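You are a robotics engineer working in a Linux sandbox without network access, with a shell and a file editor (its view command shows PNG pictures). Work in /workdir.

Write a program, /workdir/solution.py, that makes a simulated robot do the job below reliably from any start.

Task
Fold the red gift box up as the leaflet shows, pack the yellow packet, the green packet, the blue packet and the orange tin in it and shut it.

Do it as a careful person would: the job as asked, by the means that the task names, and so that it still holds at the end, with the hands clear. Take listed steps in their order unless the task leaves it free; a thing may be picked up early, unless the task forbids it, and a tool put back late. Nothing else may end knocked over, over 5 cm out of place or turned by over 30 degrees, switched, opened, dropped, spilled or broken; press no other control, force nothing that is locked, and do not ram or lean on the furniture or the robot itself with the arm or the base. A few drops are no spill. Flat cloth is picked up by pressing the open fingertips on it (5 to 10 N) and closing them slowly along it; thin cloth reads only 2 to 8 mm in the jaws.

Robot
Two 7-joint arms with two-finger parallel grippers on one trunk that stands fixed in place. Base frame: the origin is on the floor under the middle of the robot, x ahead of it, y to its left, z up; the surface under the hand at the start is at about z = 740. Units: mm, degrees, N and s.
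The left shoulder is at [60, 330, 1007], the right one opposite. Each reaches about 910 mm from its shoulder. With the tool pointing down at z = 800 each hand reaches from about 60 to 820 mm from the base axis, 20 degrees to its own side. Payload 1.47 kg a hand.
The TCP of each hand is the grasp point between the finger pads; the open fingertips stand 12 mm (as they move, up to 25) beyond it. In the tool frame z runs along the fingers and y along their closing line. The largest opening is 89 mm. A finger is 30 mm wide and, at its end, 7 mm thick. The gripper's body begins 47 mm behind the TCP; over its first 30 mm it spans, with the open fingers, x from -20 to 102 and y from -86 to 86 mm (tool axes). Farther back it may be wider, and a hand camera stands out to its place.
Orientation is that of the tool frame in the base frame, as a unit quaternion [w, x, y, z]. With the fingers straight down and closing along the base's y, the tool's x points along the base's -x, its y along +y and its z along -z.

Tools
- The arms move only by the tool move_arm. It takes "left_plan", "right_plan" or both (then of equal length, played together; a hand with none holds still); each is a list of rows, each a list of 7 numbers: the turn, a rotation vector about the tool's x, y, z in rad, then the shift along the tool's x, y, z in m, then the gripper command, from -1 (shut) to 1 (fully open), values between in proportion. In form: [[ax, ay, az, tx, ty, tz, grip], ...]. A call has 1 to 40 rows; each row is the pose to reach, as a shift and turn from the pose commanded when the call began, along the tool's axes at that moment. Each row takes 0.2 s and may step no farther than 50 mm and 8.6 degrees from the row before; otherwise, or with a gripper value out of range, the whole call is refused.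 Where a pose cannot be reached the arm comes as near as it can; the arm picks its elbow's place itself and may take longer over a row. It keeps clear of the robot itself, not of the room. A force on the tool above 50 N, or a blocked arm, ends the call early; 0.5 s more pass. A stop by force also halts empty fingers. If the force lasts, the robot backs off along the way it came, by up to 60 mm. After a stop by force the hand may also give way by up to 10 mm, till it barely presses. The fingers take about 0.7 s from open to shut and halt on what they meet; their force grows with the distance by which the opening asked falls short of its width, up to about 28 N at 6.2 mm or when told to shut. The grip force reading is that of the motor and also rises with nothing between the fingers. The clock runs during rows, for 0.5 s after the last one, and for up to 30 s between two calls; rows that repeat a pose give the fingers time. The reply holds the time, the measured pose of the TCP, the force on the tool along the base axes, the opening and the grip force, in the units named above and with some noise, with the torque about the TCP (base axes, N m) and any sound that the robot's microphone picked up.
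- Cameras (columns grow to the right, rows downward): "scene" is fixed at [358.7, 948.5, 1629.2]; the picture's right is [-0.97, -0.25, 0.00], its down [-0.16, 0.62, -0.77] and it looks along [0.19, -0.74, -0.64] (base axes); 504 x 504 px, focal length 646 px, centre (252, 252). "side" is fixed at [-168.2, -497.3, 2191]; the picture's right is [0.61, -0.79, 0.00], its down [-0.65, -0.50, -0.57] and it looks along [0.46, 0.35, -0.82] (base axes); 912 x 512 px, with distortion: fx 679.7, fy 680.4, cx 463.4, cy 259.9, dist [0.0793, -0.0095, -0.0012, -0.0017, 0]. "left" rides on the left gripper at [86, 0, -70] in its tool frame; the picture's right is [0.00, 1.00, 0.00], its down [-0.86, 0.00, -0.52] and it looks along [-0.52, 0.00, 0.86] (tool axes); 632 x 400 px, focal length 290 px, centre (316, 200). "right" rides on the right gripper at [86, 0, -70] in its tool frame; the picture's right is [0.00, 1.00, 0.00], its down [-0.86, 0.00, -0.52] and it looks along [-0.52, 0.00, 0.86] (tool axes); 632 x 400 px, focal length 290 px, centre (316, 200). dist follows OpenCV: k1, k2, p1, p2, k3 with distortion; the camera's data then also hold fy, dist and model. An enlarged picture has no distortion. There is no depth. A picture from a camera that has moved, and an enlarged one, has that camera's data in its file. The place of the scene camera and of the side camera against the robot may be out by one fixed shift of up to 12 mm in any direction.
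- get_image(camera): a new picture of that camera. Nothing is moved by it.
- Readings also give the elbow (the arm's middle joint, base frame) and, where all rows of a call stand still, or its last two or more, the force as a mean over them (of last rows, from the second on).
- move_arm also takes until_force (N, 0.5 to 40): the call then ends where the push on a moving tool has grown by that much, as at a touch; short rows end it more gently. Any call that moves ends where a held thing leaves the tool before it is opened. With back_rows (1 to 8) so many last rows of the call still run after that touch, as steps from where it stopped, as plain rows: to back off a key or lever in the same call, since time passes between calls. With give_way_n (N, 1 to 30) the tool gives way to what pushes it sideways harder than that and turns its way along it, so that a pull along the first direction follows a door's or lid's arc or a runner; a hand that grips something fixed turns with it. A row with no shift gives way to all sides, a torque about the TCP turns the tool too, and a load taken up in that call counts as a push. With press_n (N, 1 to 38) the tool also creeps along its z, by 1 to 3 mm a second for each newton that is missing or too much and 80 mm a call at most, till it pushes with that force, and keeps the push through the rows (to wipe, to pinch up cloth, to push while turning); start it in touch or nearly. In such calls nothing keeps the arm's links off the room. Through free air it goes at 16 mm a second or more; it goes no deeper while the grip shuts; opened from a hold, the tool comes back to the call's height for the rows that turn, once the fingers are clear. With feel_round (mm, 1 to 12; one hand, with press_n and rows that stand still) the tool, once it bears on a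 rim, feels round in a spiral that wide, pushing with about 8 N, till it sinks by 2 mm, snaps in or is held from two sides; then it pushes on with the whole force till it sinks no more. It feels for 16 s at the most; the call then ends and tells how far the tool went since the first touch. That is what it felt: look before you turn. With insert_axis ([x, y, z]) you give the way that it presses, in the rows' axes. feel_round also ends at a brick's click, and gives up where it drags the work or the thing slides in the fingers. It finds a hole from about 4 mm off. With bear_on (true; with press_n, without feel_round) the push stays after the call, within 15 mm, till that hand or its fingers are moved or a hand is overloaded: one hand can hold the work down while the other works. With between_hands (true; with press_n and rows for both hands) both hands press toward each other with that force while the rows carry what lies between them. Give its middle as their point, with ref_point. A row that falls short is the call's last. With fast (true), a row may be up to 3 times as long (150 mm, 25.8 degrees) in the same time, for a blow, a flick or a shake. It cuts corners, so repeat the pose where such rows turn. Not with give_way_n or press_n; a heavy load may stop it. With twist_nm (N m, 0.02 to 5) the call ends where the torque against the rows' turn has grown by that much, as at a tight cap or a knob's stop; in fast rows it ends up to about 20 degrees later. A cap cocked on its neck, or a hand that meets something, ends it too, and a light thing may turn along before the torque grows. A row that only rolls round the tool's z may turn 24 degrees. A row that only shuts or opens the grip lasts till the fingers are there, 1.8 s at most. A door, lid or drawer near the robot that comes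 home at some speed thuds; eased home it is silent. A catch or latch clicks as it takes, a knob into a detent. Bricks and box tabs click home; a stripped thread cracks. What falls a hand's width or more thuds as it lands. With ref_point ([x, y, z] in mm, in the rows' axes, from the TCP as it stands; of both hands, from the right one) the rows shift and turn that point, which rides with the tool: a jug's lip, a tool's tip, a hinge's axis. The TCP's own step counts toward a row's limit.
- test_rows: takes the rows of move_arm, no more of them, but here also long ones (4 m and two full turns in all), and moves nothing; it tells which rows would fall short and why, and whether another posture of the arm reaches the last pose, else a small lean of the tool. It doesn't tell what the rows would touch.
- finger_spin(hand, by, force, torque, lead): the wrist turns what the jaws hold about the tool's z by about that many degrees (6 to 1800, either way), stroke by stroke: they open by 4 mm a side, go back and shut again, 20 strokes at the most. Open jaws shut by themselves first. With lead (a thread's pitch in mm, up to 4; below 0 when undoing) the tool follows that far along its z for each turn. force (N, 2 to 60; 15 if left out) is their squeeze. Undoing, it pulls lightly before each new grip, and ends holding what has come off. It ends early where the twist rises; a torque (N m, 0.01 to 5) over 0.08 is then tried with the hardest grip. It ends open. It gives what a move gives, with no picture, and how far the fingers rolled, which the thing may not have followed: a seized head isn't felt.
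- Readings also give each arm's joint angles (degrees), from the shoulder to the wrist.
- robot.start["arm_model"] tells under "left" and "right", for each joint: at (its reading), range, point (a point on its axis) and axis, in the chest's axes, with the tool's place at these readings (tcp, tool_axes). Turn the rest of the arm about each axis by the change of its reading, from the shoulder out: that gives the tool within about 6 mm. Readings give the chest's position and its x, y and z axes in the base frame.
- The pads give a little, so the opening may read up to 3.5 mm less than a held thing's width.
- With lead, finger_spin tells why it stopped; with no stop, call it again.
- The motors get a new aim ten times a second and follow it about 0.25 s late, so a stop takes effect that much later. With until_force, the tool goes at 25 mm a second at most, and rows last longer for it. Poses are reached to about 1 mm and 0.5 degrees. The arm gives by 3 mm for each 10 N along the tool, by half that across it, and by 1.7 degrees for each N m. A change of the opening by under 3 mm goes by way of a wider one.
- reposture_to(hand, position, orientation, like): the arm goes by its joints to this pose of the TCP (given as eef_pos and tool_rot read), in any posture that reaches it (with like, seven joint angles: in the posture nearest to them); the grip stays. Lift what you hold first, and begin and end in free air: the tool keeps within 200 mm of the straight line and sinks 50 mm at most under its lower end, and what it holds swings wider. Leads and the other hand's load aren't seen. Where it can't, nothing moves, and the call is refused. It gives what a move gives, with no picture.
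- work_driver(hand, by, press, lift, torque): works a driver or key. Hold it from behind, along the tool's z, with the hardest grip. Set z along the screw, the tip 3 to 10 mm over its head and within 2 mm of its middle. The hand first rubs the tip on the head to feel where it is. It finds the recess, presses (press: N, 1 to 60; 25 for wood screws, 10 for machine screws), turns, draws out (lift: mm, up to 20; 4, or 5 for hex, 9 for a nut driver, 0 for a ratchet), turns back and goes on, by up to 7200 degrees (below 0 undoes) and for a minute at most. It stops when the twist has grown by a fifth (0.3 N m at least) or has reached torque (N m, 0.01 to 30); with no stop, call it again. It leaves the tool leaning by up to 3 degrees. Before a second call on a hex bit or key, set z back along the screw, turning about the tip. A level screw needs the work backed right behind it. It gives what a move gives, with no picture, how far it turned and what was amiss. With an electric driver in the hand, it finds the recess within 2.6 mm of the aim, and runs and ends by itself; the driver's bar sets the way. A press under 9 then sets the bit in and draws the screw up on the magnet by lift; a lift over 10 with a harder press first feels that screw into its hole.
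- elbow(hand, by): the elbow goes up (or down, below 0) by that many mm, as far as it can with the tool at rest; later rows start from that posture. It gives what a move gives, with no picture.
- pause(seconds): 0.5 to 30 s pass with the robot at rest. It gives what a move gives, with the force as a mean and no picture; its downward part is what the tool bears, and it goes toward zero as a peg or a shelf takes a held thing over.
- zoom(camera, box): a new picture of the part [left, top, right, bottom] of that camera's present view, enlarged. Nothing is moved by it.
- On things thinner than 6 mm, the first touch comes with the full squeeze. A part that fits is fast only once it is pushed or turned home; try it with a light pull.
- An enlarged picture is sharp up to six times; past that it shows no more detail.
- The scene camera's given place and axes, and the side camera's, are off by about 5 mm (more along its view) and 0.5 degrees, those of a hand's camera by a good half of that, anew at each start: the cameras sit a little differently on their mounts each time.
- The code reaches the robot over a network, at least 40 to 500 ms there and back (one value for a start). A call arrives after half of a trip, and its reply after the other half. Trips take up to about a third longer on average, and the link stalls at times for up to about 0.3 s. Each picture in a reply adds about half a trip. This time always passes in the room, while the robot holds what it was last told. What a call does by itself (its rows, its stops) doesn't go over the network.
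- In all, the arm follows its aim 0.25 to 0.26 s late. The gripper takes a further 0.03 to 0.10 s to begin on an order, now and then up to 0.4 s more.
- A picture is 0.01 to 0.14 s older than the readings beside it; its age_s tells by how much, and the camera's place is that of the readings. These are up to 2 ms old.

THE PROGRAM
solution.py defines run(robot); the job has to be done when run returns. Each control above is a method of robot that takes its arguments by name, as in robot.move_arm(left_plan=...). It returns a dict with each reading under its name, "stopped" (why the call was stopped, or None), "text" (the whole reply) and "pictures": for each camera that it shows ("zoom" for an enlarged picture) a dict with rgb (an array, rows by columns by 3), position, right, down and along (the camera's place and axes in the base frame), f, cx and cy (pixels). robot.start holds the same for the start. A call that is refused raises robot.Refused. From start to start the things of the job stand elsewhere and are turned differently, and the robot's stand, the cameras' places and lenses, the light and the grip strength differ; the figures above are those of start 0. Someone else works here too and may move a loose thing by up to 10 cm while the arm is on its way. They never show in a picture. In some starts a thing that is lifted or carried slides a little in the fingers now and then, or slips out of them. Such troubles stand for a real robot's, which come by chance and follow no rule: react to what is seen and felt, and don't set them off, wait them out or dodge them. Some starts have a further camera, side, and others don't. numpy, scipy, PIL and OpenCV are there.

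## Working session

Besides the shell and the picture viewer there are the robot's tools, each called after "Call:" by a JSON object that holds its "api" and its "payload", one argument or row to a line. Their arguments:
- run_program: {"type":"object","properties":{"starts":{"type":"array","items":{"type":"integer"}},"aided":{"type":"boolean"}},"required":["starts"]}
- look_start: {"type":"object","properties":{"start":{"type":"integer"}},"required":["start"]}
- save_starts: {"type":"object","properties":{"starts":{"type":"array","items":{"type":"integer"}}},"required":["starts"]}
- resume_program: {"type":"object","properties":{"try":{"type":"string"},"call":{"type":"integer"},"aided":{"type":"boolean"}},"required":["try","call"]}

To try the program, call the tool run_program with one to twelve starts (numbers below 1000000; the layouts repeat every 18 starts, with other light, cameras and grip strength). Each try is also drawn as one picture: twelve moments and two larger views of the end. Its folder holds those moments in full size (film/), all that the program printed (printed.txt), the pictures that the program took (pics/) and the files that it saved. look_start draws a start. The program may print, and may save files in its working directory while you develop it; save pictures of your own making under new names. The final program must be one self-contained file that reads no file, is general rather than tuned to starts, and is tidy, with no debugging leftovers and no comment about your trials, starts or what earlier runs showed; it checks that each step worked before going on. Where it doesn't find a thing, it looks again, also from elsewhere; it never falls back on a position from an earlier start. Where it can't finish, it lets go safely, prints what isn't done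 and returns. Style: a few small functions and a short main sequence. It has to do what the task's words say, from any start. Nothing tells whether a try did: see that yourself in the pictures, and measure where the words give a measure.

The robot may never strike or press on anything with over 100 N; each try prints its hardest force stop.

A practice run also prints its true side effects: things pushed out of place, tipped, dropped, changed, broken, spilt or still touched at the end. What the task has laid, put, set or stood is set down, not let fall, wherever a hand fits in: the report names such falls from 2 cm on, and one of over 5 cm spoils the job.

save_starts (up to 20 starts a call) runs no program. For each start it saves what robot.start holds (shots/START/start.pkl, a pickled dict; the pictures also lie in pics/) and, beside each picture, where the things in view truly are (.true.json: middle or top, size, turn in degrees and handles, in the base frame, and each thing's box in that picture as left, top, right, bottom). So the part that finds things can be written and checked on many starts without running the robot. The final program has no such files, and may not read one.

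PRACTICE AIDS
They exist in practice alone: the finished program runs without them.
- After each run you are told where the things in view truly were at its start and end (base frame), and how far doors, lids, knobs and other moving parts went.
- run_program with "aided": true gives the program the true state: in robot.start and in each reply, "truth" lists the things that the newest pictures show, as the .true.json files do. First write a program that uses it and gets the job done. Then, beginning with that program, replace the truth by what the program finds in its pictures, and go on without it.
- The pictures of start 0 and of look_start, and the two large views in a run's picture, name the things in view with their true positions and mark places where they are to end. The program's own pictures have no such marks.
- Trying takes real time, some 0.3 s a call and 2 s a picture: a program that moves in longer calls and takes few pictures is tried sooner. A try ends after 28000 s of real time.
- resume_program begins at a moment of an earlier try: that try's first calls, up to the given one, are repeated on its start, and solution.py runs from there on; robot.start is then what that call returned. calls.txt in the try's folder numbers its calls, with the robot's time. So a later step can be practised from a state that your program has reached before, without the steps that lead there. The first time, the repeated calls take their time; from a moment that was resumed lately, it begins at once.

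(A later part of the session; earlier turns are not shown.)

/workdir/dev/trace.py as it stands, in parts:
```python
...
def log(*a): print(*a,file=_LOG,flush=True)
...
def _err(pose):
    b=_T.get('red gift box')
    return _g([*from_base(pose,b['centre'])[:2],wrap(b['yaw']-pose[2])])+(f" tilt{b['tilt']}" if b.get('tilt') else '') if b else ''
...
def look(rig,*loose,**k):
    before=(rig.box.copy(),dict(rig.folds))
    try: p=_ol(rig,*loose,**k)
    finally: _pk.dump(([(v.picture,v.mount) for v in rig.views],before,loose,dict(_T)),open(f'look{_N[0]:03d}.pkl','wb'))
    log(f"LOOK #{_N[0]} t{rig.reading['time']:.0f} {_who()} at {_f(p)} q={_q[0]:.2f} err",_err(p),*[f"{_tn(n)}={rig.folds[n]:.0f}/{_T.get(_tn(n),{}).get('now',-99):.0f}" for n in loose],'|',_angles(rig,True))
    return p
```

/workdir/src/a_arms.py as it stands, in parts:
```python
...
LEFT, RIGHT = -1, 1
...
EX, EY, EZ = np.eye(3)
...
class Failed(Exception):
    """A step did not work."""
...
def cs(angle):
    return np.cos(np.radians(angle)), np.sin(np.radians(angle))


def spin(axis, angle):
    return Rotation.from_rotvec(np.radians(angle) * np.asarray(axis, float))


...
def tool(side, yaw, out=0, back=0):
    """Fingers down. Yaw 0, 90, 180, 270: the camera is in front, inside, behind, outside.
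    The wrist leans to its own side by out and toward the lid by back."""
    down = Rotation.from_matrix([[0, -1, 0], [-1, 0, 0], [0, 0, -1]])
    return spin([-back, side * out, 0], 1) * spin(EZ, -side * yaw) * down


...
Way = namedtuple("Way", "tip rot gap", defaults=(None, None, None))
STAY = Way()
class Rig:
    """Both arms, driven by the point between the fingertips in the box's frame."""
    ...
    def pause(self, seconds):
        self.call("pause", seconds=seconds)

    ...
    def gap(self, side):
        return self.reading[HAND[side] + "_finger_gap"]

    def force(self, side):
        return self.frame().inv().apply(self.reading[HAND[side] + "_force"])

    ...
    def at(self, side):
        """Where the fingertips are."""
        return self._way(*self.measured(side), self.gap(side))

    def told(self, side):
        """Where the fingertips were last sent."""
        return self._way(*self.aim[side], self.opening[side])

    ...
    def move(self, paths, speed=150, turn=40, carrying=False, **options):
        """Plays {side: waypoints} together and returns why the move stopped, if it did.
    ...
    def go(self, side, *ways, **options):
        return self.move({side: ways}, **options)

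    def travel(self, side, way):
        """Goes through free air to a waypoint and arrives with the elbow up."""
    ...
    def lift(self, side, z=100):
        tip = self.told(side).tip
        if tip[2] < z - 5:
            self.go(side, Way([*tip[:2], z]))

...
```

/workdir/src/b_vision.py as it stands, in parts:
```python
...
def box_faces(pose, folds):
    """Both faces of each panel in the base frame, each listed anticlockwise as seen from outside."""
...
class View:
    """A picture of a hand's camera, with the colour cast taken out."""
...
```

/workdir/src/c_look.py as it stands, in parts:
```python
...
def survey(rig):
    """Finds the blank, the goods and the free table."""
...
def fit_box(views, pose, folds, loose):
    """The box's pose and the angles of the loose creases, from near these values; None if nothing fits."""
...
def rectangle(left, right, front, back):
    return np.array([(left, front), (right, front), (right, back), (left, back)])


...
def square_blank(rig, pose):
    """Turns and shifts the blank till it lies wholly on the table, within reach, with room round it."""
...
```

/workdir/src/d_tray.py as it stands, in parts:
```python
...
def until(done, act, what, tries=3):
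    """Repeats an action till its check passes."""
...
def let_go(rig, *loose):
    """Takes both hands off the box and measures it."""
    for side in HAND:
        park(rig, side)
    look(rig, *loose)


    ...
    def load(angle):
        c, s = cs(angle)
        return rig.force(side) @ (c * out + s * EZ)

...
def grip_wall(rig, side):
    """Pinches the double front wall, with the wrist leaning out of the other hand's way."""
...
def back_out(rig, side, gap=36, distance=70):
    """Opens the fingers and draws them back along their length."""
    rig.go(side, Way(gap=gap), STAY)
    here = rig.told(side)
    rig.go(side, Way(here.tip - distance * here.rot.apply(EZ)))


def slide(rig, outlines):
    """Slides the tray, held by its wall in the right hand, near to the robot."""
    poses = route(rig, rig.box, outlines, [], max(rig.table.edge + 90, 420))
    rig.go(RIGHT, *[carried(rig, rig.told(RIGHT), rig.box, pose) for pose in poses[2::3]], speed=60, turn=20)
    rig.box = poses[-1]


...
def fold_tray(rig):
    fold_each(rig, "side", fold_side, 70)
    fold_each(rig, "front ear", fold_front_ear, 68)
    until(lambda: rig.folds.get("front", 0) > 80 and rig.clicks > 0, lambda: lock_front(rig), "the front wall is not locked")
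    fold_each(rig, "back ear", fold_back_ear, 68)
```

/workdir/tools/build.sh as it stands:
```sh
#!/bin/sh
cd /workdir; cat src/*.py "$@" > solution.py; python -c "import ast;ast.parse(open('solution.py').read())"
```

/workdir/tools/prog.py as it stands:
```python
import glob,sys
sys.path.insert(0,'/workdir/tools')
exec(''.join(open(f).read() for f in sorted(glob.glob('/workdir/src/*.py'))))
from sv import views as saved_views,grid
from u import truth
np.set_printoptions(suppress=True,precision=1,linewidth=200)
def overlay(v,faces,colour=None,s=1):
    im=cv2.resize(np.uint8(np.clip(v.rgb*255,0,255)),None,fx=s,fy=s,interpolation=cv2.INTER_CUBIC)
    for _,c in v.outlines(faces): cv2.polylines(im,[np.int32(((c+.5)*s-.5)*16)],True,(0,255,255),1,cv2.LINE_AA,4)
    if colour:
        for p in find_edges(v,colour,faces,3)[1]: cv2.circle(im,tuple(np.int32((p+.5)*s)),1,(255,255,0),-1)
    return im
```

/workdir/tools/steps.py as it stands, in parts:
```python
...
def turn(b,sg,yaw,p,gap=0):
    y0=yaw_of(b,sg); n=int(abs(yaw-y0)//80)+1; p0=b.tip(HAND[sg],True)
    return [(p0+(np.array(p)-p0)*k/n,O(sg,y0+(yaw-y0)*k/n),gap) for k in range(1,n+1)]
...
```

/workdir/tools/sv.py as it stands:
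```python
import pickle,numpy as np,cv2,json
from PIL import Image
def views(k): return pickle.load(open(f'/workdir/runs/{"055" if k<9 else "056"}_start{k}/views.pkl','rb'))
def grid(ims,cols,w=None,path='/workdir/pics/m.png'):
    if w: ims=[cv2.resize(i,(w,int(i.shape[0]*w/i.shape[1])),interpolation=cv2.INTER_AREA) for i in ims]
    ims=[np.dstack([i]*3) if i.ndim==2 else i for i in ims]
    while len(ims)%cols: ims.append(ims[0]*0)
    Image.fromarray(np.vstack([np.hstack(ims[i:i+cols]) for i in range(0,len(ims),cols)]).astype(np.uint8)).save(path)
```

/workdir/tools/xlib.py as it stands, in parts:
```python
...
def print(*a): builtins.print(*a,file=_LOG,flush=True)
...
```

View /workdir/pics/m.png

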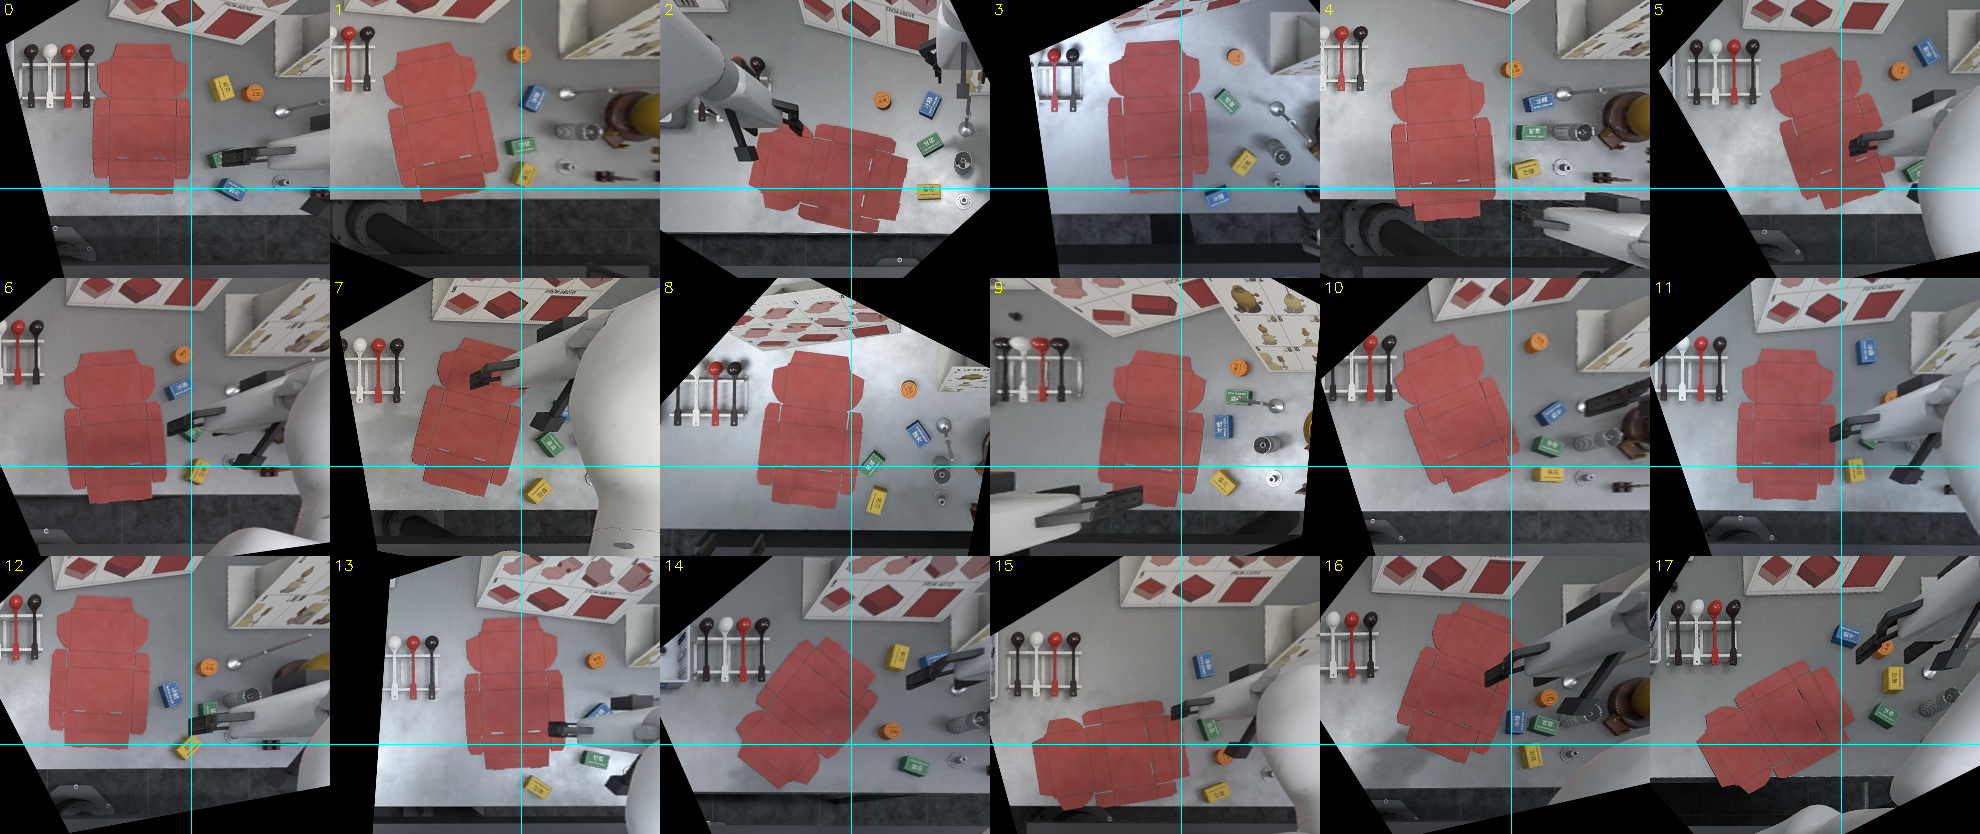

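```bash
cd /workdir && cat > src/e_lid.py <<'E'


# ---------------------------------------------------------------- folding and shutting the lid

LID = ("back", "lid", "flap")
WINGS = (("wing", LEFT), ("wing", RIGHT))
UPRIGHT = (68, 24)


def lid_frame(back, lid):
    """The middle of the flap's crease, the way up along the lid, and the way from it into the box."""
    up = np.array([0, *cs(back + lid)])
    return np.array([0, 69, 1.5]) + 49 * np.array([0, *cs(back)]) + 128.5 * up, up, np.cross(EX, up)


def along_panel(side, angle, out, yaw=270):
    """Fingers pointing down along a panel that stands at this angle to the table."""
    return spin(EX, angle - 90) * tool(side, yaw, out)


def raise_back(rig):
    """Tips the tray so that a finger gets under the flap, and sweeps the back wall upright."""
    def tipped(tilt, point):
        return spin(EX, tilt).apply(point + 70.5 * EY) - 70.5 * EY

    def holding(tilt):
        return Way(tipped(tilt, holder.tip), spin(EX, tilt) * holder.rot)

    def pushing(back, lid, tilt=0, aside=0, off=0):
        c, s = cs(tilt + back + lid)
        tip = tipped(tilt, lid_frame(back, lid)[0]) - (86 + aside) * EX
        tip += (12 - 22 * s) * np.array([0, c, s]) + (30 * max(c, 0) + 14 * s + off) * np.array([0, s, -c])
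        return Way(tip, tool(LEFT, 270, 38), 0)

    grip_wall(rig, RIGHT)
    look(rig, sides=[LEFT])
    holder, beside = rig.told(RIGHT), pushing(0, 0, 20, 60)
    rig.go(RIGHT, holding(10), holding(20), turn=20)
    rig.travel(LEFT, beside._replace(tip=beside.tip + 60 * EZ))
    rig.go(LEFT, pushing(0, 0, 20, 40, 14), pushing(0, 0, 20, 0, 14), speed=80)
    rig.move({LEFT: [pushing(0, 0, 20), pushing(16, 3, 10), pushing(32, 6)], RIGHT: [holding(t) for t in (20, 10, 0)]},
             speed=60, turn=12)
    rig.go(LEFT, *[pushing(*folds) for folds in ((46, 8), (60, 10), (75, 12), (90, 14), (90, 24), (90, 33))], speed=80)
    rig.pause(5)
    rig.go(LEFT, pushing(80, 24), pushing(65, 20), pushing(50, 16), pushing(42, 14, off=10), pushing(42, 14, 0, 50, 10), speed=100)
    back_out(rig, RIGHT)
    rig.folds.update(back=46, lid=16)
    let_go(rig, *LID)


def pinching(side, back, lid, flap, along):
    """Fingers astride the flap, their tips this far from its crease; below 0 they reach on over the lid."""
    angle = back + lid + flap
    return Way(lid_frame(back, lid)[0] + side * 42 * EX + along * np.array([0, *cs(angle)]), along_panel(side, angle, 10), 0)


def pinch_lid(rig, side, back, lid, flap, along):
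    """Comes down over the flap and shuts on it; tells whether there is card between the fingers."""
    rot, way = along_panel(side, max(back + lid + flap, 80), 10), pinching(side, back, lid, flap, along)
    above = pinching(side, back, lid, flap, 50).tip
    rig.travel(side, Way(above + side * 110 * EX, rot, 56))
    rig.go(side, Way(above), Way(way.tip), speed=100)
    rig.go(side, way if along < 0 else Way(gap=0), STAY, STAY)
    return 1.5 < rig.gap(side) < 6


def leave_lid(rig, side, distance):
    back_out(rig, side, 44, distance)
    rig.go(side, Way(rig.told(side).tip + side * 110 * EX))


def sweep_wing(rig, side):
    """Sweeps a wing almost flat against the upright lid, which the other hand holds."""
    def pushing(angle, radius=30, off=8.5):
        c, s = cs(angle)
        tip = hinge + radius * (side * c * EX + s * inward) + off * (side * s * EX - c * inward)
        return Way(tip, along_panel(side, sum(UPRIGHT), 45, 90), 0)

    look(rig, "back", "lid", sides=[side])
    _, up, inward = lid_frame(*UPRIGHT)
    hinge = rig.at(-side).tip * [0, 1, 1] + side * 97 * EX - 37 * up
    rig.travel(side, pushing(0, 85, 25)._replace(tip=pushing(0, 85, 25).tip + 40 * up))
    rig.go(side, pushing(0, 70, 25), pushing(0, 34, 25))
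    rig.go(side, *[pushing(a, np.interp(a, [30, 90], [34, 30])) for a in range(0, 166, 15)], speed=50)
    rig.pause(5)
    rig.go(side, *[pushing(a, off=13.5) for a in range(150, 59, -15)], pushing(60, 40, 35), speed=80)
    rig.go(side, Way(pushing(60, 50, 75).tip + 40 * up))
    rig.folds["wing", side] = 92


def fold_wings(rig):
    """Holds the lid upright by its top and sweeps each wing that needs it; the hands take turns at holding."""
    grip_wall(rig, RIGHT)
    look(rig, "back", "lid", sides=[LEFT])
    held = pinch_lid(rig, LEFT, rig.folds["back"], rig.folds["lid"], 0, -21)
    if held:
        rig.go(LEFT, pinching(LEFT, 58, 22, 0, -21), pinching(LEFT, *UPRIGHT, 0, -21), speed=80)
        rig.folds.update(zip(LID, (*UPRIGHT, 0)))
    back_out(rig, RIGHT)
    if held and rig.folds.get(("wing", RIGHT), 0) < 86:
        sweep_wing(rig, RIGHT)
    if held and rig.folds.get(("wing", LEFT), 0) < 86:
        for side in (RIGHT, LEFT):
            if not pinch_lid(rig, side, *UPRIGHT, 0, -21):
                raise Failed("the lid could not be passed from hand to hand")
            leave_lid(rig, -side, 35)
            if side == RIGHT:
                sweep_wing(rig, LEFT)
    if held:
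        rig.go(LEFT, pinching(LEFT, 56, 22, 0, -21), pinching(LEFT, 48, 20, 0, -21), speed=80)
        rig.folds.update(back=48, lid=20)
    leave_lid(rig, LEFT, 20)
    let_go(rig, *LID, *WINGS)


def fold_flap(rig):
    """Pinches the flap and rolls it far over, laying the lid back to let the wrist turn."""
    grip_wall(rig, RIGHT)
    slide(rig, [rectangle(-104, 104, -72, 230)])
    look(rig, "back", "lid", sides=[LEFT])
    if pinch_lid(rig, LEFT, *[rig.folds[name] for name in LID], 14):
        rolls = ((36, 18, 45), (26, 14, 85), (16, 10, 120), (10, 8, 137))
        rig.go(LEFT, *[pinching(LEFT, *folds, 14) for folds in rolls if folds[2] > rig.folds["flap"]], speed=100)
        rig.pause(5)
        rig.go(LEFT, pinching(LEFT, 20, 14, 112, 14), pinching(LEFT, 32, 18, 84, 14), speed=100)
        rig.folds.update(back=22, lid=15, flap=80)
    back_out(rig, LEFT, 38, 50)
    back_out(rig, RIGHT)
    let_go(rig, *LID)


def fold_lid(rig):
    until(lambda: rig.folds.get("back", 0) > 30, lambda: raise_back(rig), "the back wall is not up")
    until(lambda: min(rig.folds.get(wing, 0) for wing in WINGS) >= 83, lambda: fold_wings(rig), "the lid's wings do not stay folded")
    until(lambda: rig.folds["flap"] > 65, lambda: fold_flap(rig), "the lid's flap does not stay folded")


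def shut_lid(rig):
    """The left hand pushes the lid over. The right one holds the front wall down and, as a shoehorn, leads the flap in."""
    def horn(lean, depth):
        return Way(np.array([45, -69, 52 - depth]) - 4.2 * np.array([0, *cs(lean)]), tool(RIGHT, 0, 0, -lean), 0)

    def behind(back, lid, off=15, up=-20):
        return Way(lid_frame(back, lid)[0] + [-50, off, up], tool(LEFT, 270, 15), 0)

    def pushing(angle, off, back=90):
        crease, up, inward = lid_frame(back, angle - back)
        return Way(crease - 50 * EX - 23.5 * up - off * inward)

    def jammed():
        return np.linalg.norm(rig.force(LEFT)) > 9

    rest = rig.folds["back"], rig.folds["lid"]
    rig.travel(RIGHT, Way((45, -90, 120), tool(RIGHT, 0, 0, -20), 0))
    rig.go(RIGHT, horn(28, -10))
    rig.go(RIGHT, horn(28, 10), speed=15, until_force=3)
    rig.go(RIGHT, horn(28, 13), STAY, speed=20)
    rig.travel(LEFT, behind(*rest, 25, 70))
    rig.go(LEFT, behind(*rest, 25))
    rig.go(LEFT, *[behind(*folds) for folds in ((25, 16), (39, 20), (50, 24), (62, 28)) if sum(folds) > sum(rest)],
           pushing(105, 12, 75), pushing(118, 9, 88), pushing(130, 8), pushing(140, 7), pushing(148, 7), speed=70)
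    if not jammed():
        rig.go(RIGHT, horn(20, 11), horn(12, 11), horn(3, 11), turn=15)
        rig.go(LEFT, pushing(154, 6), pushing(160, 6), pushing(167, 6), STAY, speed=20)
    if jammed():
        rig.go(LEFT, *[pushing(angle, 12) for angle in (140, 130, 118)], speed=60)
        rig.lift(LEFT, 230)
    else:
        rig.go(RIGHT, horn(3, -10), horn(20, -40), speed=40)
        rig.go(LEFT, pushing(174, 5), pushing(180, 5), pushing(184, 5), STAY, speed=20)
        rig.pause(3)
        rig.go(LEFT, Way(rig.told(LEFT).tip + 12 * EZ), speed=20)
        rig.go(LEFT, Way(rig.told(LEFT).tip + [0, -50, 90]))
        rig.folds.update(back=90, lid=90, flap=88)
    rig.go(RIGHT, horn(20, -60))
    let_go(rig, "back", "lid")
E
cat > dev/t1.py <<'E'

def run(robot):
    rig=Rig(robot)
    try:
        pose=survey(rig); log('SURVEY',_err(pose),rig.table.edge,rig.mount,rig.goods)
        square_blank(rig,pose); fold_tray(rig); fold_lid(rig); shut_lid(rig); log('DONE')
    except Failed as e: log('FAILED',e)
E
tools/build.sh dev/trace.py dev/t1.py
```

```text
(no output)
```

Call:
{"api": "run_program", "payload": {
  "starts": [0,4,7],
  "aided": true
}}

```text
start 0: the program ran to its end; ended at 621 s after 301 calls; force stops 0; side effects: none; picture: runs/062_start0/film.png
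truly, at the start (base frame, mm): red gift box middle [554.0, 146.0, 741.0], turned -91.0 degrees; yellow packet middle [700.0, -90.0, 749.0], turned -161.0 degrees; red gift box inside top [556.0, 146.0, 743.0], turned -91.0 degrees; green packet middle [490.0, -92.0, 749.0], turned -72.0 degrees; blue packet middle [393.0, -120.0, 749.0], turned 62.0 degrees; orange tin middle [686.0, -182.0, 749.0], turned 95.0 degrees; herb basket middle [519.0, -275.0, 767.0], turned 90.0 degrees; spreader disc middle [414.0, -280.0, 748.0], turned 90.0 degrees; red gift box right front ear middle [457.0, 21.0, 741.0], turned to -0.0 degrees (shut 90.0, open 0.0); riser stem middle [634.0, -285.0, 822.0], turned 90.0 degrees; red gift box right side middle [552.0, 20.0, 741.0], turned to 0.0 degrees (shut 90.0, open 0.0); red gift box left front ear middle [461.0, 273.0, 741.0], turned to -0.0 degrees (shut 90.0, open 0.0); red gift box wall top middle [433.0, 148.0, 741.0], turned to -0.0 degrees (shut 90.0, open 0.0); red gift box front wall middle [460.0, 147.0, 741.0], turned to -0.0 degrees (shut 90.0, open 0.0); red gift box inner wall middle [405.0, 148.0, 741.0], turned to -0.0 degrees (shut 90.0, open 0.0); red tea plaque middle [384.0, -390.0, 766.0], turned -90.0 degrees
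truly, at the end (base frame, mm): red gift box middle [422.0, 113.0, 741.0], turned -89.0 degrees; yellow packet middle [700.0, -90.0, 749.0], turned -161.0 degrees; red gift box inside top [423.0, 113.0, 743.0], turned -89.0 degrees; green packet middle [545.0, -76.0, 749.0], turned -73.0 degrees; blue packet middle [393.0, -120.0, 749.0], turned 62.0 degrees; orange tin middle [686.0, -182.0, 749.0], turned 95.0 degrees; red gift box left lid wing middle [425.0, 210.0, 772.0], turned to 92.5 degrees (shut 90.0, open 0.0); red gift box right lid wing middle [427.0, 17.0, 772.0], turned to 91.8 degrees (shut 90.0, open 0.0); red gift box left side middle [421.0, 215.0, 766.0], turned to 89.5 degrees (shut 90.0, open 0.0); red gift box right side middle [423.0, 12.0, 766.0], turned to 89.5 degrees (shut 90.0, open 0.0); red gift box left back ear middle [487.0, 188.0, 766.0], turned to 89.4 degrees (shut 90.0, open 0.0); red gift box left front ear middle [355.0, 185.0, 766.0], turned to 89.6 degrees (shut 90.0, open 0.0); red gift box right front ear middle [356.0, 40.0, 766.0], turned to 89.6 degrees (shut 90.0, open 0.0); red gift box lid middle [429.0, 114.0, 791.0], turned to 92.5 degrees (shut 90.0, open 0.0); red gift box wall top middle [356.0, 113.0, 791.0], turned to 84.0 degrees (shut 90.0, open 0.0); red gift box lid flap middle [364.0, 113.0, 770.0], turned to 87.1 degrees (shut 90.0, open 0.0)
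truly, parts that move: red gift box right front ear turns from 90 (shut) to 0 (open) degrees: -0 at the start, -4.1 to 147.4 on the way, 89.6 at the end; red gift box right side turns from 90 (shut) to 0 (open) degrees: 0 at the start, 0 to 136.5 on the way, 89.5 at the end; red gift box left front ear turns from 90 (shut) to 0 (open) degrees: -0 at the start, -0.6 to 148.8 on the way, 89.6 at the end; red gift box wall top turns from 90 (shut) to 0 (open) degrees: -0 at the start, -0.1 to 94.1 on the way, 84 at the end; red gift box front wall turns from 90 (shut) to 0 (open) degrees: -0 at the start, -0.1 to 90.7 on the way, 89.4 at the end; red gift box inner wall turns from 90 (shut) to 0 (open) degrees: -0 at the start, -0 to 122.3 on the way, 95.1 at the end; red gift box left side turns from 90 (shut) to 0 (open) degrees: 0 at the start, 0 to 134.5 on the way, 89.5 at the end; red gift box left back ear turns from 90 (shut) to 0 (open) degrees: 0 at the start, -0.6 to 151.7 on the way, 89.4 at the end

start 4: the program ran to its end; ended at 500 s after 240 calls; force stops 0; side effects: gift lid is still touched; gift flap is still touched; picture: runs/062_start4/film.png
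truly, at the start (base frame, mm): red gift box middle [481.0, 223.0, 741.0], turned -85.0 degrees; yellow packet middle [459.0, -12.0, 749.0], turned 104.0 degrees; red gift box inside top [483.0, 223.0, 743.0], turned -85.0 degrees; green packet middle [567.0, -30.0, 749.0], turned -92.0 degrees; blue packet middle [657.0, -52.0, 749.0], turned -76.0 degrees; orange tin middle [755.0, 28.0, 749.0], turned -158.0 degrees; red gift box front wall middle [388.0, 215.0, 741.0], turned to -0.0 degrees (shut 90.0, open 0.0); red gift box wall top middle [360.0, 213.0, 741.0], turned to -0.0 degrees (shut 90.0, open 0.0); red gift box left front ear middle [377.0, 341.0, 741.0], turned to -0.0 degrees (shut 90.0, open 0.0); red gift box inner wall middle [333.0, 211.0, 741.0], turned to -0.0 degrees (shut 90.0, open 0.0); red gift box left side middle [471.0, 349.0, 741.0], turned to 0.0 degrees (shut 90.0, open 0.0); red gift box back wall middle [575.0, 230.0, 741.0], turned to -0.0 degrees (shut 90.0, open 0.0); red gift box right front ear middle [397.0, 90.0, 741.0], turned to -0.0 degrees (shut 90.0, open 0.0); red gift box right side middle [492.0, 97.0, 741.0], turned to 0.0 degrees (shut 90.0, open 0.0); red gift box left back ear middle [564.0, 356.0, 741.0], turned to 0.0 degrees (shut 90.0, open 0.0); spreader disc middle [464.0, -130.0, 748.0], turned 90.0 degrees
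truly, at the end (base frame, mm): red gift box middle [449.0, 224.0, 743.0], turned -91.0 degrees; yellow packet middle [459.0, -12.0, 749.0], turned 104.0 degrees; red gift box inside top [450.0, 224.0, 745.0], turned -91.0 degrees; green packet middle [567.0, -30.0, 749.0], turned -92.0 degrees; blue packet middle [657.0, -52.0, 749.0], turned -76.0 degrees; orange tin middle [755.0, 28.0, 749.0], turned -158.0 degrees; red gift box lid flap middle [630.0, 218.0, 904.0], turned to 1.1 degrees (shut 90.0, open 0.0); red gift box lid middle [587.0, 220.0, 831.0], turned to 17.7 degrees (shut 90.0, open 0.0); red gift box left lid wing middle [591.0, 335.0, 836.0], turned to 0.2 degrees (shut 90.0, open 0.0); red gift box right lid wing middle [582.0, 106.0, 834.0], turned to 17.9 degrees (shut 90.0, open 0.0); red gift box right back ear middle [513.0, 148.0, 767.0], turned to 90.1 degrees (shut 90.0, open 0.0); red gift box back wall middle [536.0, 222.0, 760.0], turned to 41.7 degrees (shut 90.0, open 0.0); red gift box left back ear middle [517.0, 297.0, 769.0], turned to 86.6 degrees (shut 90.0, open 0.0); red gift box right side middle [447.0, 122.0, 766.0], turned to 89.5 degrees (shut 90.0, open 0.0); red gift box wall top middle [383.0, 225.0, 793.0], turned to 85.3 degrees (shut 90.0, open 0.0); red gift box right front ear middle [381.0, 153.0, 767.0], turned to 89.6 degrees (shut 90.0, open 0.0)
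truly, parts that move: red gift box front wall turns from 90 (shut) to 0 (open) degrees: -0 at the start, -0.1 to 91.2 on the way, 89.4 at the end; red gift box wall top turns from 90 (shut) to 0 (open) degrees: -0 at the start, -0.1 to 94 on the way, 85.3 at the end; red gift box left front ear turns from 90 (shut) to 0 (open) degrees: -0 at the start, -2.1 to 146.1 on the way, 89.6 at the end; red gift box inner wall turns from 90 (shut) to 0 (open) degrees: -0 at the start, -0 to 122.5 on the way, 93.8 at the end; red gift box left side turns from 90 (shut) to 0 (open) degrees: 0 at the start, 0 to 135.4 on the way, 89.5 at the end; red gift box back wall turns from 90 (shut) to 0 (open) degrees: -0 at the start, -1.5 to 45 on the way, 41.7 at the end; red gift box right front ear turns from 90 (shut) to 0 (open) degrees: -0 at the start, -0.9 to 145.6 on the way, 89.6 at the end; red gift box right side turns from 90 (shut) to 0 (open) degrees: 0 at the start, -0.1 to 134.7 on the way, 89.5 at the end

start 7: the program ran to its end; ended at 366 s after 173 calls; force stops 0; side effects: none; picture: runs/062_start7/film.png
truly, at the start (base frame, mm): red gift box middle [496.0, 157.0, 741.0], turned -105.0 degrees; yellow packet middle [325.0, -51.0, 749.0], turned 135.0 degrees; red gift box inside top [498.0, 157.0, 743.0], turned -105.0 degrees; green packet middle [467.0, -88.0, 749.0], turned 39.0 degrees; blue packet middle [567.0, -130.0, 749.0], turned 5.0 degrees; orange tin middle [724.0, -133.0, 749.0], turned -127.0 degrees; red gift box left back ear middle [618.0, 256.0, 741.0], turned to 0.0 degrees (shut 90.0, open 0.0); red gift box left side middle [528.0, 279.0, 741.0], turned to 0.0 degrees (shut 90.0, open 0.0); brown dosing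 spoon middle [684.0, 383.0, 774.0], turned 0.0 degrees; herb basket middle [469.0, -225.0, 767.0], turned 90.0 degrees; red gift box left lid wing middle [704.0, 222.0, 741.0], turned to 0.0 degrees (shut 90.0, open 0.0); red gift box left front ear middle [436.0, 303.0, 741.0], turned to -0.0 degrees (shut 90.0, open 0.0); red gift box back wall middle [587.0, 133.0, 741.0], turned to -0.0 degrees (shut 90.0, open 0.0); red dosing spoon middle [684.0, 438.0, 774.0], turned 0.0 degrees; riser stem middle [584.0, -235.0, 822.0], turned 90.0 degrees; spreader disc middle [364.0, -230.0, 748.0], turned 90.0 degrees
truly, at the end (base frame, mm): red gift box middle [547.0, -13.0, 755.0], turned -87.0 degrees; yellow packet middle [364.0, -122.0, 749.0], turned 132.0 degrees; red gift box inside top [549.0, -13.0, 757.0], turned -87.0 degrees; green packet middle [468.0, -89.0, 749.0], turned 38.0 degrees; blue packet middle [567.0, -130.0, 749.0], turned 5.0 degrees; orange tin middle [724.0, -133.0, 749.0], turned -127.0 degrees; red gift box right back ear middle [646.0, -113.0, 785.0], turned to -0.2 degrees (shut 90.0, open 0.0); riser stem middle [584.0, -235.0, 822.0], turned 90.0 degrees; red gift box right side middle [552.0, -117.0, 787.0], turned to 79.1 degrees (shut 90.0, open 0.0); red gift box left back ear middle [635.0, 99.0, 769.0], turned to -1.1 degrees (shut 90.0, open 0.0); red gift box right lid wing middle [737.0, -119.0, 760.0], turned to 0.1 degrees (shut 90.0, open 0.0); red gift box left side middle [542.0, 95.0, 771.0], turned to 79.5 degrees (shut 90.0, open 0.0); red gift box right front ear middle [483.0, -91.0, 792.0], turned to 85.0 degrees (shut 90.0, open 0.0); red gift box left lid wing middle [726.0, 111.0, 743.0], turned to 1.5 degrees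 (shut 90.0, open 0.0); red gift box back wall middle [640.0, -9.0, 753.0], turned to 0.4 degrees (shut 90.0, open 0.0); herb basket middle [469.0, -225.0, 767.0], turned 90.0 degrees
truly, parts that move: red gift box left back ear turns from 90 (shut) to 0 (open) degrees: 0 at the start, -1.6 to 0 on the way, -1.1 at the end; red gift box left side turns from 90 (shut) to 0 (open) degrees: 0 at the start, 0 to 135.1 on the way, 79.5 at the end; red gift box left lid wing turns from 90 (shut) to 0 (open) degrees: 0 at the start, -0.1 to 1.8 on the way, 1.5 at the end; red gift box left front ear turns from 90 (shut) to 0 (open) degrees: -0 at the start, -1.7 to 146.4 on the way, 85.4 at the end; red gift box back wall turns from 90 (shut) to 0 (open) degrees: -0 at the start, -0.7 to 1.9 on the way, 0.4 at the end; red gift box wall top turns from 90 (shut) to 0 (open) degrees: -0 at the start, -0 to 99.4 on the way, 57.1 at the end; red gift box front wall turns from 90 (shut) to 0 (open) degrees: -0 at the start, -0.1 to 89.3 on the way, 31.3 at the end; red gift box inner wall turns from 90 (shut) to 0 (open) degrees: -0 at the start, -0 to 63.5 on the way, 35.9 at the end
```

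```bash
cd /workdir; tools/lk 062 'LOOK.*(raise_back|fold_wings|fold_flap|shut_lid|sweep_wing)|!!|FAIL|DONE' 230
```

```text
== 062_start0
!! #131 press_ridge:791<lock_front heard: click, click
LOOK #192 t382 raise_back:893<fold_lid at (421 114 -90) q=0.99 err (-1.1 -0.4 -0.2) | RFE=90 LFE=90 RS=90 IW=91 WT=90 FW=90 LS=90 LBE=88 RBE=87
LOOK #208 t418 let_go:661<raise_back at (420 114 -90) q=0.95 err (-0.7 -0.3 0.2) back wall=44/45 lid=14/14 lid flap=3/-0 | RFE=90 LFE=90 RS=90 WT=88 LS=90 LBE=88 RBE=87
LOOK #211 t425 fold_wings:951<fold_lid at (421 114 -90) q=0.90 err (-0.5 0.3 -0.0) back wall=43/44 lid=13/14 | RFE=90 LFE=90 RS=90 IW=93 WT=88 FW=90 LS=90 LBE=88 BW=44 RBE=87
LOOK #221 t445 sweep_wing:936<fold_wings at (421 115 -90) q=0.98 err (-0.5 -0.5 0.4) back wall=71/70 lid=21/22 | RS=90 WT=86 LS=90 LBE=88 BW=70 RBE=88 L=22
LOOK #237 t483 sweep_wing:936<fold_wings at (420 114 -90) q=0.94 err (-1.0 -0.0 -0.0) back wall=67/69 lid=24/23 | RS=90 WT=86 LS=90 LBE=88 BW=69 RBE=88 RLW=92 L=23
LOOK #259 t530 let_go:661<fold_wings at (419 115 -88) q=0.92 err (-0.9 0.1 -0.4) back wall=44/46 lid=16/14 lid flap=3/0 left lid wing=114/93 right lid wing=97/92 | RFE=90 LFE=90 RS=89 LS=89 LBE=88 LLW=93 RBE=87 RLW=92 L=14
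LOOK #263 t541 fold_flap:977<fold_lid at (422 110 -89) q=0.91 err (-1.3 -0.6 -0.6) back wall=40/43 lid=16/14 | RFE=90 LFE=90 RS=89 IW=95 WT=86 FW=90 LS=89 LBE=88 BW=43 RBE=87
LOOK #279 t572 let_go:661<fold_flap at (421 111 -90) q=0.93 err (-0.2 -0.6 0.1) back wall=25/25 lid=13/13 lid flap=79/80 | RFE=90 LFE=90 RS=89 IW=95 WT=84 LS=89 LBE=88 LLW=93 RBE=87 RLW=92
LOOK #301 t620 let_go:661<shut_lid at (422 114 -89) q=0.96 err (0.8 0.2 0.4) back wall=85/24 lid=122/92 | RFE=90 LFE=90 RS=90 WT=84 LS=90 LBE=89 LLW=92 RBE=89 RLW=92 L=92
DONE
== 062_start4
!! #153 press_ridge:791<lock_front heard: click, click
LOOK #200 t408 raise_back:893<fold_lid at (456 214 -90) q=0.97 err (-3.3 -0.2 -0.2) | FW=90 WT=89 LFE=90 IW=92 LS=90 RFE=90 LBE=87 RBE=90 RS=90
LOOK #216 t443 let_go:661<raise_back at (456 215 -90) q=0.90 err (-1.0 0.2 0.3) back wall=46/45 lid=11/14 lid flap=1/0 | WT=87 LFE=90 LS=90 RFE=90 LBE=87 RBE=90 RS=90
LOOK #219 t450 fold_wings:951<fold_lid at (456 215 -90) q=0.93 err (-0.9 -0.3 0.1) back wall=47/45 lid=10/14 | FW=90 WT=87 LFE=90 IW=94 LS=90 RFE=90 BW=45 LBE=87 RBE=90 RS=90
!! #224 fold_wings:954<fold_lid left hand out of reach, approached as far as the arm can: row 1 (row 1: joint 4 at its end (1 is at the shoulder); short by 7.0 mm and 3.0 degrees)
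LOOK #229 t466 sweep_wing:936<fold_wings at (453 214 -91) q=0.82 err (-2.1 -1.0 0.7) back wall=48/44 lid=12/16 | LS=90 RFE=90 BW=44 LBE=87 L=16 RBE=90 RS=90
FAILED the lid could not be passed from hand to hand
== 062_start7
!! #122 roll_front:776<lock_front stopped in row 9 (right hand): the held thing left the tool; the commanded pose is now the measured one
!! #137 park:458<let_go heard: thud
FAILED the box is not seen as it should be
```

```bash
cd /workdir && grep -A14 "LOOK #219" runs/062_start4/log.txt | cut -c1-190; echo; awk '/#10[0-9] t/,0' runs/062_start7/log.txt | cut -c1-190 | head -60
```

```text
LOOK #219 t450 fold_wings:951<fold_lid at (456 215 -90) q=0.93 err (-0.9 -0.3 0.1) back wall=47/45 lid=10/14 | FW=90 WT=87 LFE=90 IW=94 LS=90 RFE=90 BW=45 LBE=87 RBE=90 RS=90
  #220 t452 pinch_lid:918<fold_wings l(-179 -0 201)F(-0 1 0)g56  box (-0.9 -0.3 0.1) 
  #222 t457 pinch_lid:919<fold_wings l(-42 162 128)F(0 -1 0)g56  box (-0.9 -0.3 0.1) 
  #223 t459 pinch_lid:920<fold_wings l(-43 161 129)F(-0 2 3)g3 r(25 -68 23)F(2 -3 2)g10  box (-1.9 -2.3 0.1) 
!! #224 fold_wings:954<fold_lid left hand out of reach, approached as far as the arm can: row 1 (row 1: joint 4 at its end (1 is at the shoulder); short by 7.0 mm and 3.0 degrees)
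  #224 t460 fold_wings:954<fold_lid l(-43 156 133)F(-2 3 4)g3 L=15 box (-1.9 -1.3 0.1) 
  #225 t462 back_out:824<fold_wings r(25 -66 24)F(-1 -1 -0)g36 WT=85 box (-0.9 -4.3 0.1) 
  #226 t463 back_out:826<fold_wings r(65 -67 81)F(-0 -1 -0)g36  box (-0.9 -4.3 0.1) 
  #227 t464 park:455<look r(65 -67 120)F(-0 0 0)g36  box (-0.9 -4.3 0.1) 
LOOK #229 t466 sweep_wing:936<fold_wings at (453 214 -91) q=0.82 err (-2.1 -1.0 0.7) back wall=48/44 lid=12/16 | LS=90 RFE=90 BW=44 LBE=87 L=16 RBE=90 RS=90
  #230 t469 sweep_wing:939<fold_wings r(179 5 200)F(-1 -0 0)g0  box (-2.1 -1.0 0.7) 
  #232 t476 sweep_wing:940<fold_wings r(131 184 95)F(-0 -0 -1)g0  box (-2.1 -1.0 0.7) 
  #233 t479 sweep_wing:941<fold_wings l(-62 160 133)F(-29 6 4)g4 r(90 149 87)F(29 -5 -1)g0 BW=39 L=21 RLW=36 LF=2 box (-25.1 -4.3 1.7) tilt4 
  #235 t487 sweep_wing:943<fold_wings r(148 141 94)F(0 -0 0)g0 BW=42 L=17 RLW=18 box (-11.1 -5.1 -0.3) tilt1 
  #236 t488 sweep_wing:944<fold_wings r(187 151 133)F(0 0 0)g0  box (-11.1 -5.1 -0.3) tilt1 

  #100 t239 sweep_ear:739<fold_front_ear l(-54 -0 4)F(-0 -1 27)g0 r(134 -40 100)F(1 -0 0)g0  box (0.1 -0.1 -0.6) 
  #101 t241 park:455<let_go l(-58 -7 122)F(0 -0 -0)g0  box (-0.9 -2.1 0.4) 
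  #103 t243 park:455<let_go r(133 -40 120)F(0 0 0)g0  box (-0.9 -2.1 0.4) 
LOOK #106 t244 let_go:661<fold_front_ear at (470 153 -90) q=0.97 err (-0.7 0.4 0.4) right front ear=85/85 right side=79/80 | LFE=85 RS=80 LS=80 RFE=85
  #107 t249 hold_floor:647<roll_front l(-61 25 13)F(-1 1 -1)g0  box (-0.7 0.4 0.4) 
  #108 t250 hold_floor:648<roll_front l(-61 25 6)F(-0 -1 2)g0  box (0.3 0.4 0.4) touch
  #109 t252 bear_down:640<hold_floor l(-61 25 5)F(-3 -2 16)g0  box (0.3 0.4 0.4) 
  #110 t254 bear_down:640<hold_floor l(-61 25 5)F(-4 -2 33)g0  box (0.3 0.4 0.4) 
  #111 t255 bear_down:640<hold_floor l(-61 25 5)F(0 0 33)g0  box (0.3 0.4 0.4) 
LOOK #112 t255 hold_floor:651<roll_front at (469 153 -90) q=0.97 err (0.3 0.7 0.3) | LFE=85 RS=80 LS=80 RFE=85
  #113 t259 prise:682<roll_front l(-61 25 5)F(1 -0 32)g0 r(15 -138 28)F(-1 0 -0)g84  box (0.3 0.7 0.3) 
  #114 t262 prise:683<roll_front l(-61 25 5)F(0 -1 33)g0 r(15 -138 3)F(-0 -0 0)g85  box (0.3 0.7 0.3) touch
  #115 t264 prise:687<roll_front l(-61 26 5)F(2 0 32)g0 r(13 -127 2)F(-0 -9 5)g88  box (0.3 0.7 0.3) 
  #116 t266 prise:692<roll_front l(-61 26 5)F(0 1 31)g0 r(14 -125 12)F(1 -9 1)g87 WT=4 FW=4 IW=4 box (0.3 1.7 0.3) 
  #117 t269 prise:695<roll_front l(-61 26 5)F(1 3 32)g0 r(14 -93 34)F(2 -6 9)g88 WT=51 FW=-0 IW=21 box (0.3 2.7 0.3) 
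  #118 t272 prise:697<roll_front l(-61 26 5)F(1 2 32)g0 r(13 -134 11)F(0 -0 1)g84 WT=21 IW=6 box (0.3 2.7 0.3) 
  #119 t274 roll_front:771<lock_front l(-61 26 5)F(0 2 32)g0 r(14 -135 59)F(-0 -0 -0)g84  box (0.3 2.7 0.3) 
  #120 t276 roll_front:772<lock_front l(-61 26 5)F(0 2 31)g0 r(25 -187 9)F(1 0 -0)g0  box (0.3 2.7 0.3) 
  #121 t281 roll_front:774<lock_front l(-61 26 5)F(0 3 32)g0 r(24 -73 69)F(-0 0 2)g55 LFE=88 WT=41 FW=83 IW=14 RFE=88 box (0.3 2.7 0.3) 
!! #122 roll_front:776<lock_front stopped in row 9 (right hand): the held thing left the tool; the commanded pose is now the measured one
  #122 t284 roll_front:776<lock_front l(-61 26 5)F(-0 2 32)g0 r(24 -51 28)F(-1 -0 2)g34 LFE=92 WT=94 FW=89 IW=33 RS=90 LS=90 RFE=91 box (0.3 2.7 0.3) 
  #123 t285 roll_front:779<lock_front l(-61 26 5)F(1 2 32)g0 r(23 -58 21)F(1 3 14)g20 LFE=90 WT=97 IW=62 RFE=90 box (0.3 2.7 0.3) 
  #124 t287 roll_front:780<lock_front l(-61 26 5)F(1 2 31)g0 r(23 -58 21)F(-0 3 15)g20  box (0.3 1.7 0.3) 
  #125 t288 press_ridge:787<lock_front l(-62 18 75)F(-1 1 0)g0 r(23 -58 21)F(1 1 14)g20  box (0.3 1.7 0.3) 
  #126 t290 press_ridge:788<lock_front l(-74 -64 61)F(0 -0 -1)g0 r(23 -59 21)F(2 2 15)g20  box (0.3 1.7 0.3) 
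  #127 t292 press_ridge:789<lock_front l(-74 -64 57)F(0 -0 1)g0 r(23 -59 21)F(-0 -2 3)g20  box (0.3 1.7 0.3) touch
  #128 t293 press_ridge:791<lock_front l(-73 -63 56)F(-0 -5 20)g0  box (0.3 1.7 0.3) 
  #129 t294 press_ridge:791<lock_front l(-73 -63 56)F(1 -3 25)g0  box (0.3 1.7 0.3) 
  #130 t296 press_ridge:791<lock_front l(-73 -63 56)F(-1 -7 42)g0 r(23 -59 21)F(-2 2 0)g20  box (0.3 1.7 0.3) 
  #131 t297 press_ridge:791<lock_front l(-73 -63 56)F(1 7 23)g0  box (0.3 1.7 0.3) 
  #132 t299 press_ridge:792<lock_front l(-73 -74 87)F(-0 0 1)g0 IW=64 box (0.3 2.7 0.3) 
  #133 t300 lock_front:799<fold_tray r(23 -58 23)F(0 1 3)g30 WT=93 IW=52 box (0.3 0.7 0.3) 
  #134 t301 park:455<let_go l(-74 -76 120)F(-0 1 -0)g0  box (0.3 -1.3 0.3) 
  #136 t305 park:455<let_go r(24 -60 120)F(0 -0 -0)g31 WT=82 FW=86 IW=51 box (1.4 -14.3 0.3) tilt17 
!! #137 park:458<let_go heard: thud
LOOK #143 t313 let_go:661<lock_front at (541 -17 -87) q=0.59 err (-5.1 -1.9 -0.9) tilt5 front wall=53/50 | LFE=85 WT=56 FW=50 IW=36 RS=80 LS=80 RFE=85
  #145 t322 hold_floor:647<roll_front l(-64 25 12)F(0 -0 -0)g0 BW=2 LLW=2 box (-5.1 -1.9 -0.9) tilt5 
  #146 t323 hold_floor:648<roll_front l(-63 26 10)F(0 0 2)g0  box (-5.1 -1.9 -0.9) tilt8 touch
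LOOK #148 t324 hold_floor:651<roll_front at (559 6 -87) q=0.59 err (16.4 -21.1 -1.4) tilt7 | LFE=85 WT=56 FW=50 IW=36 RS=80 LS=80 BW=2 LLW=2
  #149 t327 park:455<hold_floor l(-42 9 120)F(-0 -0 0)g0  box (16.4 -21.1 -1.4) tilt5 
  #151 t333 hold_floor:647<roll_front l(-60 24 11)F(1 0 0)g0  box (16.4 -21.1 -1.4) tilt5 
  #152 t335 hold_floor:648<roll_front l(-61 25 8)F(-1 -0 0)g0  box (16.4 -21.1 -1.4) tilt8 touch
  #153 t336 bear_down:640<hold_floor l(-61 25 6)F(-4 -2 16)g0  box (16.4 -21.1 -1.4) tilt8 
  #154 t338 bear_down:640<hold_floor l(-61 25 6)F(-5 -1 31)g0  box (16.4 -21.1 -1.4) tilt8 
  #155 t339 bear_down:640<hold_floor l(-61 25 6)F(-1 1 33)g0  box (16.4 -21.1 -1.4) tilt8 
LOOK #157 t340 hold_floor:651<roll_front at (556 4 -87) q=0.60 err (14.7 -18.2 -1.1) tilt8 | LFE=85 WT=56 FW=50 IW=36 RS=80 LS=80 BW=2 LLW=2
  #158 t344 prise:682<roll_front l(-62 28 6)F(-1 1 34)g0 r(14 -135 31)F(-1 -1 3)g85 LFE=90 WT=88 FW=16 IW=54 RS=88 LS=88 RFE=90 box (14.7 -18.2 -1.1) tilt7 
  #159 t346 prise:683<roll_front l(-62 28 6)F(-2 -0 34)g0 r(15 -137 26)F(0 -1 4)g86 LFE=93 WT=99 FW=12 LS=80 RFE=93 box (14.7 -18.2 -1.1) tilt7 touch
  #160 t348 park:455<let_go l(-64 18 118)F(-0 -0 -0)g0 RS=79 BW=-1 box (13.8 -17.1 -1.1) tilt8 
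  #162 t351 park:455<let_go r(15 -136 124)F(0 1 -0)g85 LFE=85 WT=57 FW=31 IW=36 RFE=85 box (16.2 -10.2 -0.1) tilt5 
FAILED the box is not seen as it should be
```

```bash
cd /workdir && for d in runs/061_start17 runs/062_start0 runs/062_start4; do echo $d; grep -E "prise:(68[7-9]|69).*roll_front|roll_front:77[4-9]|roll_front:780" $d/log.txt | sed 's/l([^)]*)F([^)]*)g[0-9]* //; s/box.*//' | cut -c1-150; done
```

```text
runs/061_start17
  #147 t329 prise:687<roll_front r(12 -127 3)F(3 -9 6)g88  
  #148 t331 prise:692<roll_front r(14 -126 11)F(2 -9 0)g87 IW=3 FW=3 WT=4 
  #149 t334 prise:695<roll_front r(12 -91 33)F(5 -5 8)g87 IW=56 FW=-0 WT=21 
  #150 t336 prise:697<roll_front r(14 -135 10)F(0 -0 -0)g85 IW=24 WT=6 
  #153 t345 roll_front:774<lock_front r(23 -73 68)F(1 -0 3)g55 LFE=88 IW=44 RFE=88 FW=85 WT=16 
  #154 t348 roll_front:776<lock_front r(23 -52 41)F(4 -4 15)g34 LFE=92 IW=98 RS=82 RFE=92 FW=91 
  #155 t350 roll_front:779<lock_front r(21 -55 30)F(4 2 23)g27 LFE=90 IW=112 RS=84 RFE=90 FW=89 WT=29 LS=84 
  #156 t351 roll_front:780<lock_front r(21 -58 25)F(3 0 18)g21 IW=117 WT=38 LS=86 
runs/062_start0
  #115 t244 prise:687<roll_front r(13 -129 2)F(2 -9 6)g87  
  #116 t245 prise:691<roll_front r(12 -128 2)F(3 -11 6)g88  
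  #117 t247 prise:692<roll_front r(14 -126 11)F(2 -10 -0)g87 IW=4 WT=4 FW=3 
  #118 t250 prise:695<roll_front r(14 -94 32)F(3 -5 9)g87 IW=57 WT=19 FW=-0 
  #119 t253 prise:697<roll_front r(16 -137 12)F(-1 1 0)g85 IW=25 WT=5 
  #122 t262 roll_front:774<lock_front r(24 -74 70)F(1 -1 3)g56 RFE=88 LFE=88 IW=44 WT=15 FW=83 
  #123 t264 roll_front:776<lock_front r(24 -51 38)F(7 -7 25)g36 RFE=92 LFE=92 IW=98 WT=17 FW=91 
  #124 t266 roll_front:779<lock_front r(24 -54 36)F(11 -2 32)g30 RS=83 IW=109 WT=21 LS=83 
  #125 t268 roll_front:780<lock_front r(24 -56 31)F(8 -1 25)g26 RFE=90 LFE=90 IW=115 WT=26 
runs/062_start4
  #123 t272 prise:687<roll_front r(13 -126 2)F(2 -8 6)g88  
  #124 t273 prise:691<roll_front r(13 -126 2)F(3 -11 6)g88  
  #125 t275 prise:692<roll_front r(14 -124 10)F(3 -11 0)g86 FW=3 WT=4 IW=4 
  #126 t278 prise:695<roll_front r(14 -95 33)F(-1 -5 6)g86 FW=-0 WT=25 IW=44 
  #127 t280 prise:697<roll_front r(15 -139 11)F(-1 -1 1)g84 WT=7 IW=17 
  #130 t289 roll_front:774<lock_front r(26 -78 69)F(0 -1 3)g56 FW=84 WT=18 LFE=88 IW=32 RFE=88 
  #131 t291 roll_front:776<lock_front r(25 -49 47)F(8 -5 28)g38 FW=91 WT=14 LFE=95 IW=84 RFE=94 
  #132 t293 roll_front:779<lock_front r(25 -54 43)F(9 1 35)g24 WT=19 LFE=91 IW=104 LS=82 RFE=91 RS=82 
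  #133 t294 roll_front:780<lock_front r(24 -56 40)F(7 -1 32)g23 FW=89 WT=23 LFE=90 IW=109 RFE=90 
```

```bash
cd /workdir && cat > tools/seelook.py <<'E'
# seelook.py RUNDIR NNN [scale]: refit a saved look and draw it
from prog import *
import pickle,sys
d=glob.glob('/workdir/runs/'+sys.argv[1])[0]; vs,(box,folds),loose,T=pickle.load(open(f'{d}/look{int(sys.argv[2]):03d}.pkl','rb'))
views=[View(p,m) for p,m in vs]; v=fit_box(views,box,folds,loose); print(loose,v)
if v is None: v=np.r_[box,[folds.get(n,0) for n in loose]]
faces=box_faces(v[:3],{**folds,**dict(zip(loose,v[3:]))})
grid([overlay(w,faces,'red',float(sys.argv[3]) if len(sys.argv)>3 else 1.3) for w in views],2,820)
E
cd tools && python seelook.py 062_start0 259
```

```text
('back', 'lid', 'flap', ('wing', -1), ('wing', 1)) [419.  115.1 -87.6  43.7  15.8   3.4 113.8  97.1]
```

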